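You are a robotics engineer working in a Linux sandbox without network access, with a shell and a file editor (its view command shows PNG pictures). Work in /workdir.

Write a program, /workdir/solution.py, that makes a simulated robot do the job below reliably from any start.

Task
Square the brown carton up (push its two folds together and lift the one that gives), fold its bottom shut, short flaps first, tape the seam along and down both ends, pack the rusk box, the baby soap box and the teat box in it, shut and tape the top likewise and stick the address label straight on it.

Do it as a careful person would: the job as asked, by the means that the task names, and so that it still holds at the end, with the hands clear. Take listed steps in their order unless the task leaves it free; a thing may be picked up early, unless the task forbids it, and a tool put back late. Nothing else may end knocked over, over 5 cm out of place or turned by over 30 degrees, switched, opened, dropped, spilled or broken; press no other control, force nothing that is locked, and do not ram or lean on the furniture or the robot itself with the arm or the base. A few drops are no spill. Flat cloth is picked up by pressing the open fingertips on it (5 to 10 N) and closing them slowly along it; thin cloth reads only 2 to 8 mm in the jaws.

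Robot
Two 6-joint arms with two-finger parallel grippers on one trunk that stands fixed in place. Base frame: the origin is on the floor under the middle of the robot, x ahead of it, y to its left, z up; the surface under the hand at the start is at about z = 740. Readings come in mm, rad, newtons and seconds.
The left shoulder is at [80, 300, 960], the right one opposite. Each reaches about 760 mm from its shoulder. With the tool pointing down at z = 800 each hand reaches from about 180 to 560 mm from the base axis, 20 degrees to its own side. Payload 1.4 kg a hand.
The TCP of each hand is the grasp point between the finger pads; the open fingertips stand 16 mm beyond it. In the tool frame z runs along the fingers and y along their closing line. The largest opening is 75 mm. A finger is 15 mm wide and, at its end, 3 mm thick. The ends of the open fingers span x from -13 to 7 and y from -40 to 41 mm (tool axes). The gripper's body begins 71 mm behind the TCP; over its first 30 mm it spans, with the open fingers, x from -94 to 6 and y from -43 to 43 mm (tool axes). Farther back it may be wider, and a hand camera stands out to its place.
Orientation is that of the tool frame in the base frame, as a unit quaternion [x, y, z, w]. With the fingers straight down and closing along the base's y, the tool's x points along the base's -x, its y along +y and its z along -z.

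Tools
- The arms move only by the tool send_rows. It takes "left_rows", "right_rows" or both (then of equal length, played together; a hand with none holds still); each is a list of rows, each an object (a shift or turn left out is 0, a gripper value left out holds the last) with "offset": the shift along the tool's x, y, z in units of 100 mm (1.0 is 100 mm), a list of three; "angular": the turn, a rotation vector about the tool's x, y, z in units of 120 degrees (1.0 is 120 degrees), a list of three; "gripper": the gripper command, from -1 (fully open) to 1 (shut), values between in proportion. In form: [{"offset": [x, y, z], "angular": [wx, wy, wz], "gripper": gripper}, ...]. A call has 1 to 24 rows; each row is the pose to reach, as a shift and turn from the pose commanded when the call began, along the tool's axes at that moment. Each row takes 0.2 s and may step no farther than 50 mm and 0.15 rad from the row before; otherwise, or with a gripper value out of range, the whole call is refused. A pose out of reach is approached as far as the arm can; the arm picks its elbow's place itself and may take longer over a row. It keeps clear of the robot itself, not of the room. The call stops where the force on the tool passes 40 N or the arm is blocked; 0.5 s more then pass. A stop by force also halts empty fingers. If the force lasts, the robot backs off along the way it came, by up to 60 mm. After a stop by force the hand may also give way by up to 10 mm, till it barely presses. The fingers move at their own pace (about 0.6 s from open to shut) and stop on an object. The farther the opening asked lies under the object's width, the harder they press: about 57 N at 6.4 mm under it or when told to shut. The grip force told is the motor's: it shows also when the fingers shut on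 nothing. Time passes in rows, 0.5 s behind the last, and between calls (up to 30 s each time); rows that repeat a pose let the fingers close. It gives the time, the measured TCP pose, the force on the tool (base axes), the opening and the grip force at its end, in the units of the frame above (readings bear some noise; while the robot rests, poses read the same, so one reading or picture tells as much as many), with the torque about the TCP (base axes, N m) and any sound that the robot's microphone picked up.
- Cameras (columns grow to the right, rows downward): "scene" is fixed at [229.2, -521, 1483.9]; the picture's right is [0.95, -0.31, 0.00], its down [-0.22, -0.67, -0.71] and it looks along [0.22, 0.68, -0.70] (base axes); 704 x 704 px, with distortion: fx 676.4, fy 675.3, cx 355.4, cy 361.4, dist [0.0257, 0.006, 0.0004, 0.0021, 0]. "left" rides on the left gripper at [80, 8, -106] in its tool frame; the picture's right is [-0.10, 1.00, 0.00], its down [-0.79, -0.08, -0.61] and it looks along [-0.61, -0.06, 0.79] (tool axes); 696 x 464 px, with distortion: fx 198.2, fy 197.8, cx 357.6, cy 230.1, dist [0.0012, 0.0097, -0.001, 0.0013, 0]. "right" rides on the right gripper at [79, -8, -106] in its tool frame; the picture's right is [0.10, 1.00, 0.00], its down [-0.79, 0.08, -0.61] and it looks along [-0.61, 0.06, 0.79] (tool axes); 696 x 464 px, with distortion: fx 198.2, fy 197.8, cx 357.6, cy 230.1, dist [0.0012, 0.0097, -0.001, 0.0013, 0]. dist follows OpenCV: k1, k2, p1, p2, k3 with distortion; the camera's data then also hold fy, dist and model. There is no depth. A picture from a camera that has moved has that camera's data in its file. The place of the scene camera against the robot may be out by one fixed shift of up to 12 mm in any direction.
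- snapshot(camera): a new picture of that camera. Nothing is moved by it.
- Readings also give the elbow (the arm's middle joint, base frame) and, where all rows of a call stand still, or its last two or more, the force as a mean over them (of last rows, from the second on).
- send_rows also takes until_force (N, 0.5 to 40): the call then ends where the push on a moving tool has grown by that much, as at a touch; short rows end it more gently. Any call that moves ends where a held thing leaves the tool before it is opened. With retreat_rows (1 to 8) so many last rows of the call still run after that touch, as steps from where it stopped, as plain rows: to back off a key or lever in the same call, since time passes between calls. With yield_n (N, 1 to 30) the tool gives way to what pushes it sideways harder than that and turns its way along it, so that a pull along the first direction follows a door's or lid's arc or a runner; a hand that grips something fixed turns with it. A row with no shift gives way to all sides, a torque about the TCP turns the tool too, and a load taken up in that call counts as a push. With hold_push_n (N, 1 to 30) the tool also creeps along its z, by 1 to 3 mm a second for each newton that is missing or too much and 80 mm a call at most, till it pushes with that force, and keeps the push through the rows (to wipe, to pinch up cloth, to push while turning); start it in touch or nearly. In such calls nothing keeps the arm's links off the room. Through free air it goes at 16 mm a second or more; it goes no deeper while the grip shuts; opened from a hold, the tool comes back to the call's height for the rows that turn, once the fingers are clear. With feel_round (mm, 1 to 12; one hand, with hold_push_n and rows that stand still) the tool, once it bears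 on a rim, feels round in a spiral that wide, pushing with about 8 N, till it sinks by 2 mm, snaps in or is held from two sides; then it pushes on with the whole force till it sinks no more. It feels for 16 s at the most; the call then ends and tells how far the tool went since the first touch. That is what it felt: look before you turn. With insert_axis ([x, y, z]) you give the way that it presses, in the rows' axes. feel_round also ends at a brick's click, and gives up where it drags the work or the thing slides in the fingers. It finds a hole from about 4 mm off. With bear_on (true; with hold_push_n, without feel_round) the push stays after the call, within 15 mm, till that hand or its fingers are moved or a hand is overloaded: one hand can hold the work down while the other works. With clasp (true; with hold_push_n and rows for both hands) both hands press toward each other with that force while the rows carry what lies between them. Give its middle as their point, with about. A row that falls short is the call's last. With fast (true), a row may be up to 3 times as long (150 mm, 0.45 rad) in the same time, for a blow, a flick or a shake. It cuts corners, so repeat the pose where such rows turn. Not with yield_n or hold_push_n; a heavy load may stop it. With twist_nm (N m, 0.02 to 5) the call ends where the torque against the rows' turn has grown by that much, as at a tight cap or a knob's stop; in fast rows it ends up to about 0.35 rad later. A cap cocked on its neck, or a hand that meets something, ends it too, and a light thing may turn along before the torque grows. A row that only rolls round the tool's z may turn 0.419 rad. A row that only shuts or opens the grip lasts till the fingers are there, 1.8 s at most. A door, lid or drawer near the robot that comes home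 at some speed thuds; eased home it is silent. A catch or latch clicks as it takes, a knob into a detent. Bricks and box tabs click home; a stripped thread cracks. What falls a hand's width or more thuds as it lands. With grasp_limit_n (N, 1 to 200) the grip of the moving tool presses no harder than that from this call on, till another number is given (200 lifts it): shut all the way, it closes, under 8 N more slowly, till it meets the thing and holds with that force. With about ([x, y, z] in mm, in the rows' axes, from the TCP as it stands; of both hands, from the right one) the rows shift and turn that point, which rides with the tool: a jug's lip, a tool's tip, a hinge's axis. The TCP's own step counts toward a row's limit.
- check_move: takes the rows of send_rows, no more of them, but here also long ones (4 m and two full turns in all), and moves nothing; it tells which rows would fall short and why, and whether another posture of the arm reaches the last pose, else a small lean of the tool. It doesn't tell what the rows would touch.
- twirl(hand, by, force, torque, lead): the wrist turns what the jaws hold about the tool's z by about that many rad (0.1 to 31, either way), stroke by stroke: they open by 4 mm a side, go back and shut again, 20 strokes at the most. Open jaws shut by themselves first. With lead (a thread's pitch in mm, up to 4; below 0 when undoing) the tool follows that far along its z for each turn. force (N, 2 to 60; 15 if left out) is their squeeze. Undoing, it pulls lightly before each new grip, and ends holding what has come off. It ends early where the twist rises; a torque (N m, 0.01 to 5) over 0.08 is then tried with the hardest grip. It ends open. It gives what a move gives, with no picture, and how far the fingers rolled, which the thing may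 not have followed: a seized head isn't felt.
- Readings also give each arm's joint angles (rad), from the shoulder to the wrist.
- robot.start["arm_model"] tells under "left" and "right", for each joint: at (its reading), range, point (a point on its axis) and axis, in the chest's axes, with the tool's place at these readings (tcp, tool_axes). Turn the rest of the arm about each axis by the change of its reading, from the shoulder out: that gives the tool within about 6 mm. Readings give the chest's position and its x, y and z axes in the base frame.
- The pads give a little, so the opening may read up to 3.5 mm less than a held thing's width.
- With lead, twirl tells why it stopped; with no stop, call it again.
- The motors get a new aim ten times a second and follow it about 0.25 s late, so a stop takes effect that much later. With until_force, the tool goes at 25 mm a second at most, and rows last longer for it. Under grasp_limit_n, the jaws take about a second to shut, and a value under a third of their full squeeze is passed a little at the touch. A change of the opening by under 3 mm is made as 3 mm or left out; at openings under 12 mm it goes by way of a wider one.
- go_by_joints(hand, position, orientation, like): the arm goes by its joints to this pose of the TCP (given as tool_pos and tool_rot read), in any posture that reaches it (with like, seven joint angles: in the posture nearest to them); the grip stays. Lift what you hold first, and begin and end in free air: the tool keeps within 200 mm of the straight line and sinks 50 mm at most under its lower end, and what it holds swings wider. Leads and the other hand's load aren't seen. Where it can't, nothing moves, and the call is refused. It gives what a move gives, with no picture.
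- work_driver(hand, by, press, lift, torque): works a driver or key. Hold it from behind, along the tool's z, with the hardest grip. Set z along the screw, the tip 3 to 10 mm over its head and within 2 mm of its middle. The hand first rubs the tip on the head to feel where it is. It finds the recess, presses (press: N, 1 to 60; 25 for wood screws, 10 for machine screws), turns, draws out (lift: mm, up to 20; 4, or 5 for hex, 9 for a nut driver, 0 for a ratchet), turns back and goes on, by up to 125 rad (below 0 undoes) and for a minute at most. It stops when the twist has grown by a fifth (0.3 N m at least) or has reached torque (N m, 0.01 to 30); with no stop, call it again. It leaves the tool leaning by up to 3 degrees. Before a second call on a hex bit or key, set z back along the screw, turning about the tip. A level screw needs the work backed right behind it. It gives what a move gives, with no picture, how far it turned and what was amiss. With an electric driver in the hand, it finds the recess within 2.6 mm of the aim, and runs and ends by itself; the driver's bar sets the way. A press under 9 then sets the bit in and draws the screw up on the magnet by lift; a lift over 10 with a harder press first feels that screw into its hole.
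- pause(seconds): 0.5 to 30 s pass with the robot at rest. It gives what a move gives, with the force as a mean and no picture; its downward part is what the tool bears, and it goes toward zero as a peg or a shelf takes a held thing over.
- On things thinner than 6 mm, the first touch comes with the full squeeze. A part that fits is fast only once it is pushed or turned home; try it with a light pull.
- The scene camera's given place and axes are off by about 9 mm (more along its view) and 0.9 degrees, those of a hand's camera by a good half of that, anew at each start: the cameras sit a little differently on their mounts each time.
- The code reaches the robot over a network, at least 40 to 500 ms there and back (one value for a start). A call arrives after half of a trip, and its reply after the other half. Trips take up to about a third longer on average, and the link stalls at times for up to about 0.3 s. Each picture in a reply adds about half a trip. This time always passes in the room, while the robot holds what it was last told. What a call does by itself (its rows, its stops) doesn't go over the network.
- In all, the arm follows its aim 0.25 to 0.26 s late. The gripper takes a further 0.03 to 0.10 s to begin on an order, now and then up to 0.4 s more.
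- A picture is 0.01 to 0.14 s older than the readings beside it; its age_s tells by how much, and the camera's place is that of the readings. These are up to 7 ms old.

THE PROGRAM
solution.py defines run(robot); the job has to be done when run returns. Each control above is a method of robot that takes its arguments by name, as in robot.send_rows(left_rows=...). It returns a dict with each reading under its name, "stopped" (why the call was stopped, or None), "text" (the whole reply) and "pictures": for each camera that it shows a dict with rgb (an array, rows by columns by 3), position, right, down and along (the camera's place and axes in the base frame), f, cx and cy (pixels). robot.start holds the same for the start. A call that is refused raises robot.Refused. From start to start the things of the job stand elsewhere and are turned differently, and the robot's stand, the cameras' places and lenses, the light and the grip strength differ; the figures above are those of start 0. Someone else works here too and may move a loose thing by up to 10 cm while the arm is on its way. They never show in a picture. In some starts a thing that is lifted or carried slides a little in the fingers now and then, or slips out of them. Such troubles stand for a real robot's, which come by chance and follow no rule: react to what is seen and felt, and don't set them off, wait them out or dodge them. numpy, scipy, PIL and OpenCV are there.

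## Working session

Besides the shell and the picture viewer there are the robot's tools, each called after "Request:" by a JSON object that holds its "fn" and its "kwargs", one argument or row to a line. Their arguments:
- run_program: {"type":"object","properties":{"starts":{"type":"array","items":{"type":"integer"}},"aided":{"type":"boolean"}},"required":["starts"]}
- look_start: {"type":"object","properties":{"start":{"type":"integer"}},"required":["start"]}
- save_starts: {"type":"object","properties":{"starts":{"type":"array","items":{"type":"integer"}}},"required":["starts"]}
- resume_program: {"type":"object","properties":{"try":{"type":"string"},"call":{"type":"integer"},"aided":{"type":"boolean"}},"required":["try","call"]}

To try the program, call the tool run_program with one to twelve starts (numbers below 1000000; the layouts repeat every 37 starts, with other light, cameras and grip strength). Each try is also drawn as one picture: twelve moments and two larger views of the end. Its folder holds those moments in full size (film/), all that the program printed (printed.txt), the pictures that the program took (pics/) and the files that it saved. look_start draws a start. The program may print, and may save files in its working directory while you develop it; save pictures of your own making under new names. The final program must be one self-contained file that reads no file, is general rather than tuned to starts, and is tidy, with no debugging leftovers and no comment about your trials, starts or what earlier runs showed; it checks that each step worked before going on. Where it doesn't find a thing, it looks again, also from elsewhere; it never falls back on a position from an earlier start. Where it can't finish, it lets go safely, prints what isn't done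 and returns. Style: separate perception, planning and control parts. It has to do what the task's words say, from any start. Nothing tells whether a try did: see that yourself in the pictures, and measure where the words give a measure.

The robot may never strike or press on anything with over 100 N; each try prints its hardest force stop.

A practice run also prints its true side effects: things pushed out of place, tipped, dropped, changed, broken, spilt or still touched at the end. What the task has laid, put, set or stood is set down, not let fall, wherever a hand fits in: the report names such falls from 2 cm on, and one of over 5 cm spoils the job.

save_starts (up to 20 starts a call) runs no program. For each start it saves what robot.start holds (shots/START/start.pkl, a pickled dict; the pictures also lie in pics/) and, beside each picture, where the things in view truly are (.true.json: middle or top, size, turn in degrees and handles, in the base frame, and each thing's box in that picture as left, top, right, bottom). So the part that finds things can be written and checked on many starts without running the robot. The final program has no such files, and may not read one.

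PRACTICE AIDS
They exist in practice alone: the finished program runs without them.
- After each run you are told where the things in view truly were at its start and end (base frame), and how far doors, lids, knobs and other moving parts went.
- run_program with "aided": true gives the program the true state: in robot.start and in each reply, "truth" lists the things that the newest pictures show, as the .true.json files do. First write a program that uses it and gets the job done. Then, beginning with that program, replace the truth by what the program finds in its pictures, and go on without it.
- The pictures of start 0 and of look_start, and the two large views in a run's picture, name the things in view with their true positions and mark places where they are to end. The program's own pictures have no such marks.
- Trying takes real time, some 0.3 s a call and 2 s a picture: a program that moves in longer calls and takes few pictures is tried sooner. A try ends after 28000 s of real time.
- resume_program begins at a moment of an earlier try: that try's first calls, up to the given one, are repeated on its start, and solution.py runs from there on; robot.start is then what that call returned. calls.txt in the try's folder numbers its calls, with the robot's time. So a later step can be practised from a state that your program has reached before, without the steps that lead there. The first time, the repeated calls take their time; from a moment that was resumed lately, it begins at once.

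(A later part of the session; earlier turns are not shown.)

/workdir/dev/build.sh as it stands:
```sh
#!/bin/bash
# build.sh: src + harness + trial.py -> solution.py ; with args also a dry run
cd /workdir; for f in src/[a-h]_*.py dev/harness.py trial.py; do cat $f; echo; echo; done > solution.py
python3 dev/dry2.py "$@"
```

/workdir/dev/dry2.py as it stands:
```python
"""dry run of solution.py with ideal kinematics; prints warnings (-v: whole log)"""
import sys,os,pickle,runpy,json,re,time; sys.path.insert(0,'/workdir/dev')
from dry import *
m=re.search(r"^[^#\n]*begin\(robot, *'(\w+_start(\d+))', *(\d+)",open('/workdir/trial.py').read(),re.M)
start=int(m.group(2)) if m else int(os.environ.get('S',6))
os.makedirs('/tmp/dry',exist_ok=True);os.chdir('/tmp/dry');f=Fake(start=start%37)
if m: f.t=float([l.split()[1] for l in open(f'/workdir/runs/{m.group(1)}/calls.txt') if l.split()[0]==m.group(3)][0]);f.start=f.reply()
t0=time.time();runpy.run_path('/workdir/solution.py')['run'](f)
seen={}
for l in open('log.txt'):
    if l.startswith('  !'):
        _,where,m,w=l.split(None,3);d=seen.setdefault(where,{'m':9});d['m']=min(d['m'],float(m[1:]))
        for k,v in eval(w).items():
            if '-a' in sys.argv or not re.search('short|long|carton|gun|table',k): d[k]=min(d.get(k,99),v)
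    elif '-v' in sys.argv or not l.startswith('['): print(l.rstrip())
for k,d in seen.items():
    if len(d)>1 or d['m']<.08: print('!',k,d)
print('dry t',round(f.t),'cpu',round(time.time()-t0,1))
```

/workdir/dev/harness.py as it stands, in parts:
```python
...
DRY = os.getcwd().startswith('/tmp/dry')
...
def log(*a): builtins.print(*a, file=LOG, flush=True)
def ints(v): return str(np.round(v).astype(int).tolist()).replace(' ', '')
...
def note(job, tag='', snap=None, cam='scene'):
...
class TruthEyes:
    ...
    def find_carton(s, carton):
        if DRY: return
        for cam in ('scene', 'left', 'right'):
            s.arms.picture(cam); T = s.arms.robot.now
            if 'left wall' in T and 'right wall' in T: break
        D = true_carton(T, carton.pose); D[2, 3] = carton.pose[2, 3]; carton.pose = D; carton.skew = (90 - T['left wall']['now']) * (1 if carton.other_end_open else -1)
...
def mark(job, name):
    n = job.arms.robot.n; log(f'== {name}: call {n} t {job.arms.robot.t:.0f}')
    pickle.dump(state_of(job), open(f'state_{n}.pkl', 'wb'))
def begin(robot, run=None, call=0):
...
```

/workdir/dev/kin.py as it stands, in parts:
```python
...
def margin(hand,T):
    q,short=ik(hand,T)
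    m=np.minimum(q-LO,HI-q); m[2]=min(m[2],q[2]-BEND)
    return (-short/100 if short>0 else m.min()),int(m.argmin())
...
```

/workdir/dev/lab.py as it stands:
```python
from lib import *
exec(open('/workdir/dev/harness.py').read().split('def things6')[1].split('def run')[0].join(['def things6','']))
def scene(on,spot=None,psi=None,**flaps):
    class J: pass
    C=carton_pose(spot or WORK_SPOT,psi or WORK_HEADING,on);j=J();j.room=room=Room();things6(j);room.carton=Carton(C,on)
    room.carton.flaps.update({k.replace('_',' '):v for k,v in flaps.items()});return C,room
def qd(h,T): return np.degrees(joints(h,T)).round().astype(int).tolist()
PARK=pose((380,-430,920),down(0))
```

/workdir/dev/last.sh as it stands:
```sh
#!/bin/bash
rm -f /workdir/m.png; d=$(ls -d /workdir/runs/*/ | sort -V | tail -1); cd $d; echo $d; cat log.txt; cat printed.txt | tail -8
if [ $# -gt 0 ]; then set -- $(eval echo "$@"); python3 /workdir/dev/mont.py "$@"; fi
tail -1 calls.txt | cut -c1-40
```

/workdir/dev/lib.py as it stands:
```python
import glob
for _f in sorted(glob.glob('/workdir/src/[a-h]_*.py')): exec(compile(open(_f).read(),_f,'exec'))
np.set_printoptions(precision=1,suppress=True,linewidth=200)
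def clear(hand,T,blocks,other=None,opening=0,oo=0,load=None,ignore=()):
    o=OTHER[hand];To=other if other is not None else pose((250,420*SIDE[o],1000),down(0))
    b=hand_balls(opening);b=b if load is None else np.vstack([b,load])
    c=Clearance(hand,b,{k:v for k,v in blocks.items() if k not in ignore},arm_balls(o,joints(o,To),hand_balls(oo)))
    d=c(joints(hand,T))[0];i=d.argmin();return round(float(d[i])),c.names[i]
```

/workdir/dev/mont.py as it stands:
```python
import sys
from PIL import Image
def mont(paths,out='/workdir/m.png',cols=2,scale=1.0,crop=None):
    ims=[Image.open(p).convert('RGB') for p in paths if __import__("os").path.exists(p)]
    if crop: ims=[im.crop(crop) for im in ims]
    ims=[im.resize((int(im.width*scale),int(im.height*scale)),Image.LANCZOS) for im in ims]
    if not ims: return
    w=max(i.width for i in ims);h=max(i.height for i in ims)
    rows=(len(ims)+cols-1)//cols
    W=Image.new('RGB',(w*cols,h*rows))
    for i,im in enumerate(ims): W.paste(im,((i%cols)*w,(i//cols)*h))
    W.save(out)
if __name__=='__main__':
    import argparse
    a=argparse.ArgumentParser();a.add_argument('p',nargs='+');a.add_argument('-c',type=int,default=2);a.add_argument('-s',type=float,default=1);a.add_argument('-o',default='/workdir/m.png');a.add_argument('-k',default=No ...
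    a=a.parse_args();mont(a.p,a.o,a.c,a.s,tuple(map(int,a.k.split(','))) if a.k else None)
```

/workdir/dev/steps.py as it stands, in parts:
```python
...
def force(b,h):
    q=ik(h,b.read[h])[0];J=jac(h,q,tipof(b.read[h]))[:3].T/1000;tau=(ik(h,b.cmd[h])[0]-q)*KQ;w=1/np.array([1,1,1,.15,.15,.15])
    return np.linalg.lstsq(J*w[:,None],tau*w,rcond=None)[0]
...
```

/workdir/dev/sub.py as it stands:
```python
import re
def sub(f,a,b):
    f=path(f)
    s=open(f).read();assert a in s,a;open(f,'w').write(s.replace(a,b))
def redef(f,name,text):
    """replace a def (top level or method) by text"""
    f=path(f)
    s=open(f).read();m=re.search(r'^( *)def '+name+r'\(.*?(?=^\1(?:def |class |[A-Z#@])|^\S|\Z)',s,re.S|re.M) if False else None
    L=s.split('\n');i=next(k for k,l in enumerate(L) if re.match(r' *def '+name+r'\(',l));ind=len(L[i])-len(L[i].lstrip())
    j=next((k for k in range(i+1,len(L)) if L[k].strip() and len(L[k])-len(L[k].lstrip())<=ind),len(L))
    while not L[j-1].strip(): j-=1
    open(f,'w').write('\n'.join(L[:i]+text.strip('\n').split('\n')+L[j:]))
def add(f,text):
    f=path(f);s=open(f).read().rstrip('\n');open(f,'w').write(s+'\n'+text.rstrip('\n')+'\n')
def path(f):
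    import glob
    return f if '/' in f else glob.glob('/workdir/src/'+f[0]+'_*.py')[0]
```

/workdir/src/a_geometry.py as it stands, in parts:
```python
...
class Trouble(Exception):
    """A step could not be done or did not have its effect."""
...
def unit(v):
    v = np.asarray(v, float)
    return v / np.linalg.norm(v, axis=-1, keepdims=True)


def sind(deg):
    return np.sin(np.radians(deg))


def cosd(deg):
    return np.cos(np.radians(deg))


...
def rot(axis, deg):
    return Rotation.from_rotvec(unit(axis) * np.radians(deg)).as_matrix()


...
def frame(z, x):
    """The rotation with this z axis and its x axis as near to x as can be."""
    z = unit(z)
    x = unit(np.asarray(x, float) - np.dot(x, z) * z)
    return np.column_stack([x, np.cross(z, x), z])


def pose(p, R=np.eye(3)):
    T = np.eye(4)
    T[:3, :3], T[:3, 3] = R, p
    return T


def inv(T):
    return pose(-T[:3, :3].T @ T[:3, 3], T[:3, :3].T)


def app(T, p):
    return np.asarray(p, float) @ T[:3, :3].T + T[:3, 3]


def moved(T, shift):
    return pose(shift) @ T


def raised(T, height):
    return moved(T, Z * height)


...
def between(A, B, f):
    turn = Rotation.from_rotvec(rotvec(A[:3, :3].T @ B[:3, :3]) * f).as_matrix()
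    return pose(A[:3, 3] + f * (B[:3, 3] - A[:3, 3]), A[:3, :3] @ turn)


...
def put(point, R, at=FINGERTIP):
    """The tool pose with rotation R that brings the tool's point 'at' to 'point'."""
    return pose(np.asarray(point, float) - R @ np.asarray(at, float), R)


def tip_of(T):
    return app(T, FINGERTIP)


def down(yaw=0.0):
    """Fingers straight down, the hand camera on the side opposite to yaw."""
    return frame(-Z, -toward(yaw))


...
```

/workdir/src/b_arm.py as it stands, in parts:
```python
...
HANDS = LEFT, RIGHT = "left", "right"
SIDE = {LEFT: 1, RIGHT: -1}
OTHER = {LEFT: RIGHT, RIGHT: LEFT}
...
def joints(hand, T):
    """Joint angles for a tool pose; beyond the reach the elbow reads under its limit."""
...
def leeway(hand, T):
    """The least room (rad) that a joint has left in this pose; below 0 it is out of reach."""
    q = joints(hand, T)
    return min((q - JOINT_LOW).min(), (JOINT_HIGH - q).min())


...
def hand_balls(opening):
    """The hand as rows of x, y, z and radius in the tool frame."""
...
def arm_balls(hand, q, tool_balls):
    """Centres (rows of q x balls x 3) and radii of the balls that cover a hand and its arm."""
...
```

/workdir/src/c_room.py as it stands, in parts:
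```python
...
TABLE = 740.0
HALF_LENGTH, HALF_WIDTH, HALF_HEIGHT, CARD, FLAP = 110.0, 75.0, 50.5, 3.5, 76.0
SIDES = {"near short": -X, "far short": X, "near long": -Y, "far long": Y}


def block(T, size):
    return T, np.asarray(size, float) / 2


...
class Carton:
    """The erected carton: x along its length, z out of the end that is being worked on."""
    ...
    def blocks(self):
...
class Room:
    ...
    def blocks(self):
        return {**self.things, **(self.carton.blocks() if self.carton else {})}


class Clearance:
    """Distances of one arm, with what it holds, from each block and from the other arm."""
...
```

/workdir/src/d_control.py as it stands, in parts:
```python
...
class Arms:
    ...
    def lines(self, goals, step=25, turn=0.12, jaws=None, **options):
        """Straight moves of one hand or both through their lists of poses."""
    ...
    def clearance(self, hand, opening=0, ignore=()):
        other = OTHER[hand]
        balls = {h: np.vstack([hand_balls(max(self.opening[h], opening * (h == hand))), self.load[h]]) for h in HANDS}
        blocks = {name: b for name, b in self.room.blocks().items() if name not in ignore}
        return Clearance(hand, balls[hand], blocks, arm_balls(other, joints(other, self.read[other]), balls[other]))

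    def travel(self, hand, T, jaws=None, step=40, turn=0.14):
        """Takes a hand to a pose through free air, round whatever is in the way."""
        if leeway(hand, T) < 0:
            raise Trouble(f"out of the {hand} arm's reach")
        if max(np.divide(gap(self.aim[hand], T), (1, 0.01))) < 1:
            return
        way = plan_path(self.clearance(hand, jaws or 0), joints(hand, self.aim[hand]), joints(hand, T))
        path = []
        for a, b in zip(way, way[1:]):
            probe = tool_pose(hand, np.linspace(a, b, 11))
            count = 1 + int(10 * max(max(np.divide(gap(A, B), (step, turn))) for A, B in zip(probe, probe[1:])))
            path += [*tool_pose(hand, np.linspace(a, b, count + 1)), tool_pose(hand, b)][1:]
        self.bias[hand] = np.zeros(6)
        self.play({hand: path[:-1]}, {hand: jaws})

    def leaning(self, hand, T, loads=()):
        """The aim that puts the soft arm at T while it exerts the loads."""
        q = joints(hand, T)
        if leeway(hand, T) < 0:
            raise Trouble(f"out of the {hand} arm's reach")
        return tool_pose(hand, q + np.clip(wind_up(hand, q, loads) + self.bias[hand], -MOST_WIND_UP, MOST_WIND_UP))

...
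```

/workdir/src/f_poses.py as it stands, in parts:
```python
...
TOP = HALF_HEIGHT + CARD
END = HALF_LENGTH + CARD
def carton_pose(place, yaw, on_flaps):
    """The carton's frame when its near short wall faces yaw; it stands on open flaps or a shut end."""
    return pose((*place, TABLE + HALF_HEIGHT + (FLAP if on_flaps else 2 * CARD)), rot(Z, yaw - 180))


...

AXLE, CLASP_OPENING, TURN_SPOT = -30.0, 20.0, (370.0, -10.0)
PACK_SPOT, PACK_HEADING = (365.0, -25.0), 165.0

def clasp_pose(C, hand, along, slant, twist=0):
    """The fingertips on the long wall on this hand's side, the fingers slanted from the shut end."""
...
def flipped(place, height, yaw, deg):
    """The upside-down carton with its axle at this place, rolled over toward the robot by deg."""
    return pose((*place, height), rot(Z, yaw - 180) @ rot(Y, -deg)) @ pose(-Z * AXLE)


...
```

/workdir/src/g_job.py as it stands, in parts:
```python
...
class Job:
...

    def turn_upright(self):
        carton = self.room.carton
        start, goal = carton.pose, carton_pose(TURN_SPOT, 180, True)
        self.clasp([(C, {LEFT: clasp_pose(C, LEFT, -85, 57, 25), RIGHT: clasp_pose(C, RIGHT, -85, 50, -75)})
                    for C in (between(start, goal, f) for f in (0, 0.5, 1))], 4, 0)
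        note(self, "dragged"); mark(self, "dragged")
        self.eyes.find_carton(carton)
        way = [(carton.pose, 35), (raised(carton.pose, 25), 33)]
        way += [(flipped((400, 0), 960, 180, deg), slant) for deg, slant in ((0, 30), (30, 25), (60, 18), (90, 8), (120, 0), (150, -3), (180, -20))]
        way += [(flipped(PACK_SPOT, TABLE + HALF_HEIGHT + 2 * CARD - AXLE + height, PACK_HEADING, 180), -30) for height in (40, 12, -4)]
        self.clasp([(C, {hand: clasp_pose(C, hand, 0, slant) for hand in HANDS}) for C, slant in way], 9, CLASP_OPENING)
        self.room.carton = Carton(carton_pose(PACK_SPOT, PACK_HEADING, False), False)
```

View /workdir/m.png

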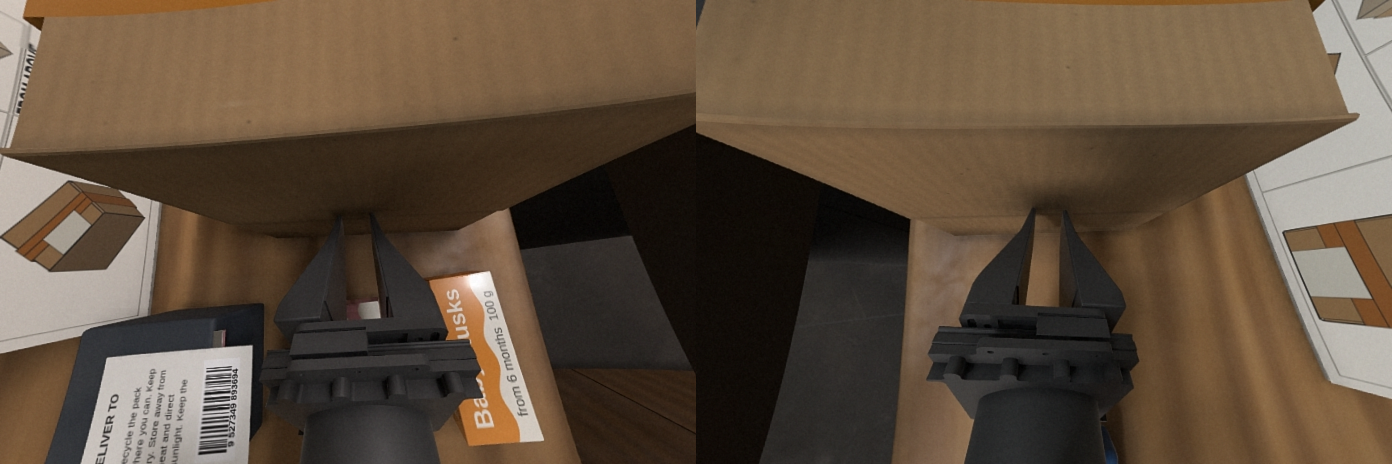

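```bash
cd /workdir; cat > trial.py <<'E'
def trial(robot):
    job = begin(robot, '063_start6', 209); arms = job.arms; C = job.room.carton.pose
    def aims(h, F, slant, twist, out=-2):
        D = raised(C, h); g = {}
        for hand in HANDS:
            n = SIDE[hand] * D[:3, 1]; T = moved(clasp_pose(D, hand, 0, slant, twist * SIDE[hand]), out * n)
            g[hand] = arms.leaning(hand, T, [(-n * F, tip_of(T))])
        return g
    def go(h, F, slant, twist, **k):
        arms.lines(aims(h, F, slant, twist), **{'step': 10, **k}); note(job, f'h{h} F{F} s{slant} t{twist} ' + ' '.join(ints(app(inv(C), tip_of(arms.read[x]))) + ints(arms.force[x]) for x in HANDS))
    arms.lines(aims(0, 0, 35, 0, 25), step=10)
    for h, slant, twist, op in ((0, 35, 0, 0), (0, 35, 80, 0), (50, 2, 90, 0), (50, 2, 90, 30)):
        arms.lines(aims(h, 0, slant, twist, 25), jaws={LEFT: op, RIGHT: op})
        go(h, 10, slant, twist); go(h + 14, 10, slant, twist); go(h, 10, slant, twist)
        arms.lines(aims(h, 0, slant, twist, 25), step=10)
E
dev/build.sh
```

```text
dry t 447 cpu 0.4
```

Request:
{"fn": "resume_program", "kwargs": {
  "try": "063_start6",
  "call": 209,
  "aided": true
}}

```text
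start 6: the program ran to its end; ended at 450 s after 21 calls; force stops 0; side effects: none; picture: runs/065_start6/film.png
truly, at the start (base frame, mm): brown carton middle [386.0, -45.0, 742.0], turned -90.0 degrees; rusk box middle [286.0, 178.0, 760.0], turned -86.0 degrees; brown carton inside top [341.0, -45.0, 818.0], turned -90.0 degrees; baby soap box middle [391.0, 177.0, 756.0], turned -88.0 degrees; teat box middle [388.0, 361.0, 760.0], turned -171.0 degrees; address label middle [520.0, 190.0, 815.0], turned -90.0 degrees; brown carton left bottom flap middle [301.0, -10.0, 748.0], turned to 0.0 degrees (shut 90.0, open 0.0); brown carton front bottom flap middle [297.0, -45.0, 742.0], turned to 0.0 degrees (shut 90.0, open 0.0); brown carton left wall middle [386.0, -10.0, 748.0], turned to 2.0 degrees (shut 90.0, open 0.0); brown carton back bottom flap middle [297.0, -195.0, 751.0], turned to 0.0 degrees (shut 90.0, open 0.0); brown carton back wall middle [386.0, -195.0, 751.0], turned to 178.0 degrees (shut 90.0, open 0.0); brown carton left top flap middle [471.0, -10.0, 748.0], turned to 0.0 degrees (shut 90.0, open 0.0); brown carton right bottom flap middle [301.0, -230.0, 744.0], turned to -0.0 degrees (shut 90.0, open 0.0); brown carton front top flap middle [475.0, -45.0, 742.0], turned to 0.0 degrees (shut 90.0, open 0.0); brown carton right wall middle [386.0, -230.0, 744.0], turned to 2.0 degrees (shut 90.0, open 0.0); label feeder middle [546.0, 190.0, 777.0], turned -90.0 degrees
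truly, at the end (base frame, mm): brown carton middle [368.0, -93.0, 866.0], turned -1.0 degrees; rusk box middle [286.0, 178.0, 760.0], turned -86.0 degrees; baby soap box middle [391.0, 177.0, 756.0], turned -88.0 degrees; teat box middle [388.0, 361.0, 760.0], turned -171.0 degrees; address label middle [520.0, 190.0, 815.0], turned -90.0 degrees; brown carton back wall middle [371.0, 61.0, 866.0], turned to 89.8 degrees (shut 90.0, open 0.0); brown carton back bottom flap middle [370.0, 23.0, 917.0], turned to 89.9 degrees (shut 90.0, open 0.0); brown carton front bottom flap middle [369.0, -55.0, 917.0], turned to 90.1 degrees (shut 90.0, open 0.0); brown carton back top flap middle [371.0, 61.0, 778.0], turned to 0.3 degrees (shut 90.0, open 0.0); brown carton front top flap middle [368.0, -92.0, 778.0], turned to 0.7 degrees (shut 90.0, open 0.0); brown carton right bottom flap middle [443.0, -18.0, 913.0], turned to 89.8 degrees (shut 90.0, open 0.0); brown carton left bottom flap middle [296.0, -14.0, 913.0], turned to 89.8 degrees (shut 90.0, open 0.0); brown carton right wall middle [481.0, -19.0, 866.0], turned to 90.2 degrees (shut 90.0, open 0.0); brown carton left wall middle [257.0, -13.0, 866.0], turned to 90.2 degrees (shut 90.0, open 0.0); brown carton left top flap middle [258.0, -13.0, 782.0], turned to 1.0 degrees (shut 90.0, open 0.0); label feeder middle [546.0, 190.0, 777.0], turned -90.0 degrees
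truly, parts that move: brown carton left bottom flap turns from 90 (shut) to 0 (open) degrees: 0 at the start, 0 to 89.8 on the way, 89.8 at the end; brown carton front bottom flap turns from 90 (shut) to 0 (open) degrees: 0 at the start, 0 to 90.2 on the way, 90.1 at the end; brown carton left wall turns from 90 (shut) to 0 (open) degrees: 2 at the start, 2 to 90.2 on the way, 90.2 at the end; brown carton back bottom flap turns from 90 (shut) to 0 (open) degrees: 0 at the start, 0 to 90 on the way, 89.9 at the end; brown carton back wall turns from 90 (shut) to 0 (open) degrees: 178 at the start, 89.8 to 178 on the way, 89.8 at the end; brown carton left top flap turns from 90 (shut) to 0 (open) degrees: 0 at the start, 0 to 1 on the way, 1 at the end; brown carton right bottom flap turns from 90 (shut) to 0 (open) degrees: -0 at the start, -0 to 89.8 on the way, 89.8 at the end; brown carton front top flap turns from 90 (shut) to 0 (open) degrees: 0 at the start, 0 to 0.8 on the way, 0.7 at the end
```

```bash
cd /workdir; dev/last.sh | sed 's/bb=90 fb=90 lb=90 lw=90 rb=90//'
```

```text
/workdir/runs/065_start6/
[421] h0 F10 s35 t0 [-1,81,-30][4,12,-3] [0,-80,-28][1,-12,0] Le[2,8,-11]F[0,-10,0] Re[2,-6,-9]F[0,7,1] bb=90 fb=90 lw=90 rb=90 d[1,0,0] 1.0deg t90
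[422] h14 F10 s35 t0 [-1,81,-15][0,10,-4] [0,-80,-15][0,-11,-6] Le[3,8,-11]F[-1,-9,0] Re[2,-6,-11]F[-1,5,2] bb=90 fb=90 lw=90 rb=90 d[1,0,0] 1.0deg t90
[423] h0 F10 s35 t0 [0,81,-27][0,11,3] [0,-80,-27][0,-12,2] Le[4,8,-9]F[0,-13,-1] Re[2,-7,-8]F[0,10,0] bb=90 fb=90 lw=90 rb=90 d[1,0,0] 1.0deg t90
[430] h0 F10 s35 t80 [4,77,-22][7,14,0] [6,-77,-20][-2,-13,3] Le[0,10,-9]F[0,-11,-2] Re[-1,-9,-7]F[2,14,-4] bb=90 fb=90 lw=90 rb=90 d[0,1,0] 1.0deg t90
[431] h14 F10 s35 t80 [6,78,-13][0,11,-4] [8,-76,-11][-1,-10,-3] Le[1,11,-15]F[0,-8,2] Re[2,-8,-12]F[0,6,2] bb=90 fb=90 lw=90 rb=90 d[1,1,8] 2.0deg t91
[433] h0 F10 s35 t80 [5,79,-23][-1,10,4] [8,-77,-22][1,-11,3] Le[1,11,-10]F[0,-13,-1] Re[2,-8,-9]F[1,10,0] bb=90 fb=90 lw=90 rb=90 d[2,1,0] 1.0deg t90
[438] h50 F10 s2 t90 [1,79,21][-1,20,3] [2,-79,22][-2,-22,4] Le[0,7,0]F[-1,-16,1] Re[-1,-6,1]F[1,18,0] bb=90 fb=90 lw=90 rb=90 d[3,-1,0] 2.0deg t90
[439] h64 F10 s2 t90 [1,79,34][2,15,-6] [1,-79,34][2,-18,-4] Le[0,7,-1]F[-1,-17,2] Re[-2,-6,-1]F[1,18,0] bb=90 fb=90 lw=90 rb=90 d[3,-1,12] 2.0deg t90
[440] h50 F10 s2 t90 [0,79,21][-3,16,2] [1,-79,22][-3,-18,2] Le[-1,7,1]F[0,-17,1] Re[-2,-6,1]F[1,18,-1] bb=90 fb=90 lw=90 rb=90 d[2,-1,1] 2.0deg t90
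[445] h50 F10 s2 t90 [-1,80,23][-1,21,2] [2,-80,24][-3,-20,2] Le[-2,8,2]F[-1,-20,0] Re[-1,-7,3]F[1,21,-1] bb=90 fb=90 lw=90 rb=90 d[2,-1,2] 2.0deg t90
[447] h64 F10 s2 t90 [-3,81,38][2,15,-5] [2,-80,36][2,-18,-6] Le[-4,9,4]F[0,-21,0] Re[-1,-6,1]F[0,20,-1] bb=90 fb=90 lw=90 rb=90 d[0,1,14] 3.0deg t88
[448] h50 F10 s2 t90 [-4,81,26][-2,18,2] [2,-79,23][-2,-21,-1] Le[-5,9,6]F[0,-21,-1] Re[-1,-6,3]F[1,18,-1] bb=90 fb=90 lw=90 rb=90 d[0,1,3] 3.0deg t88
230 449.8 s send_rows
```

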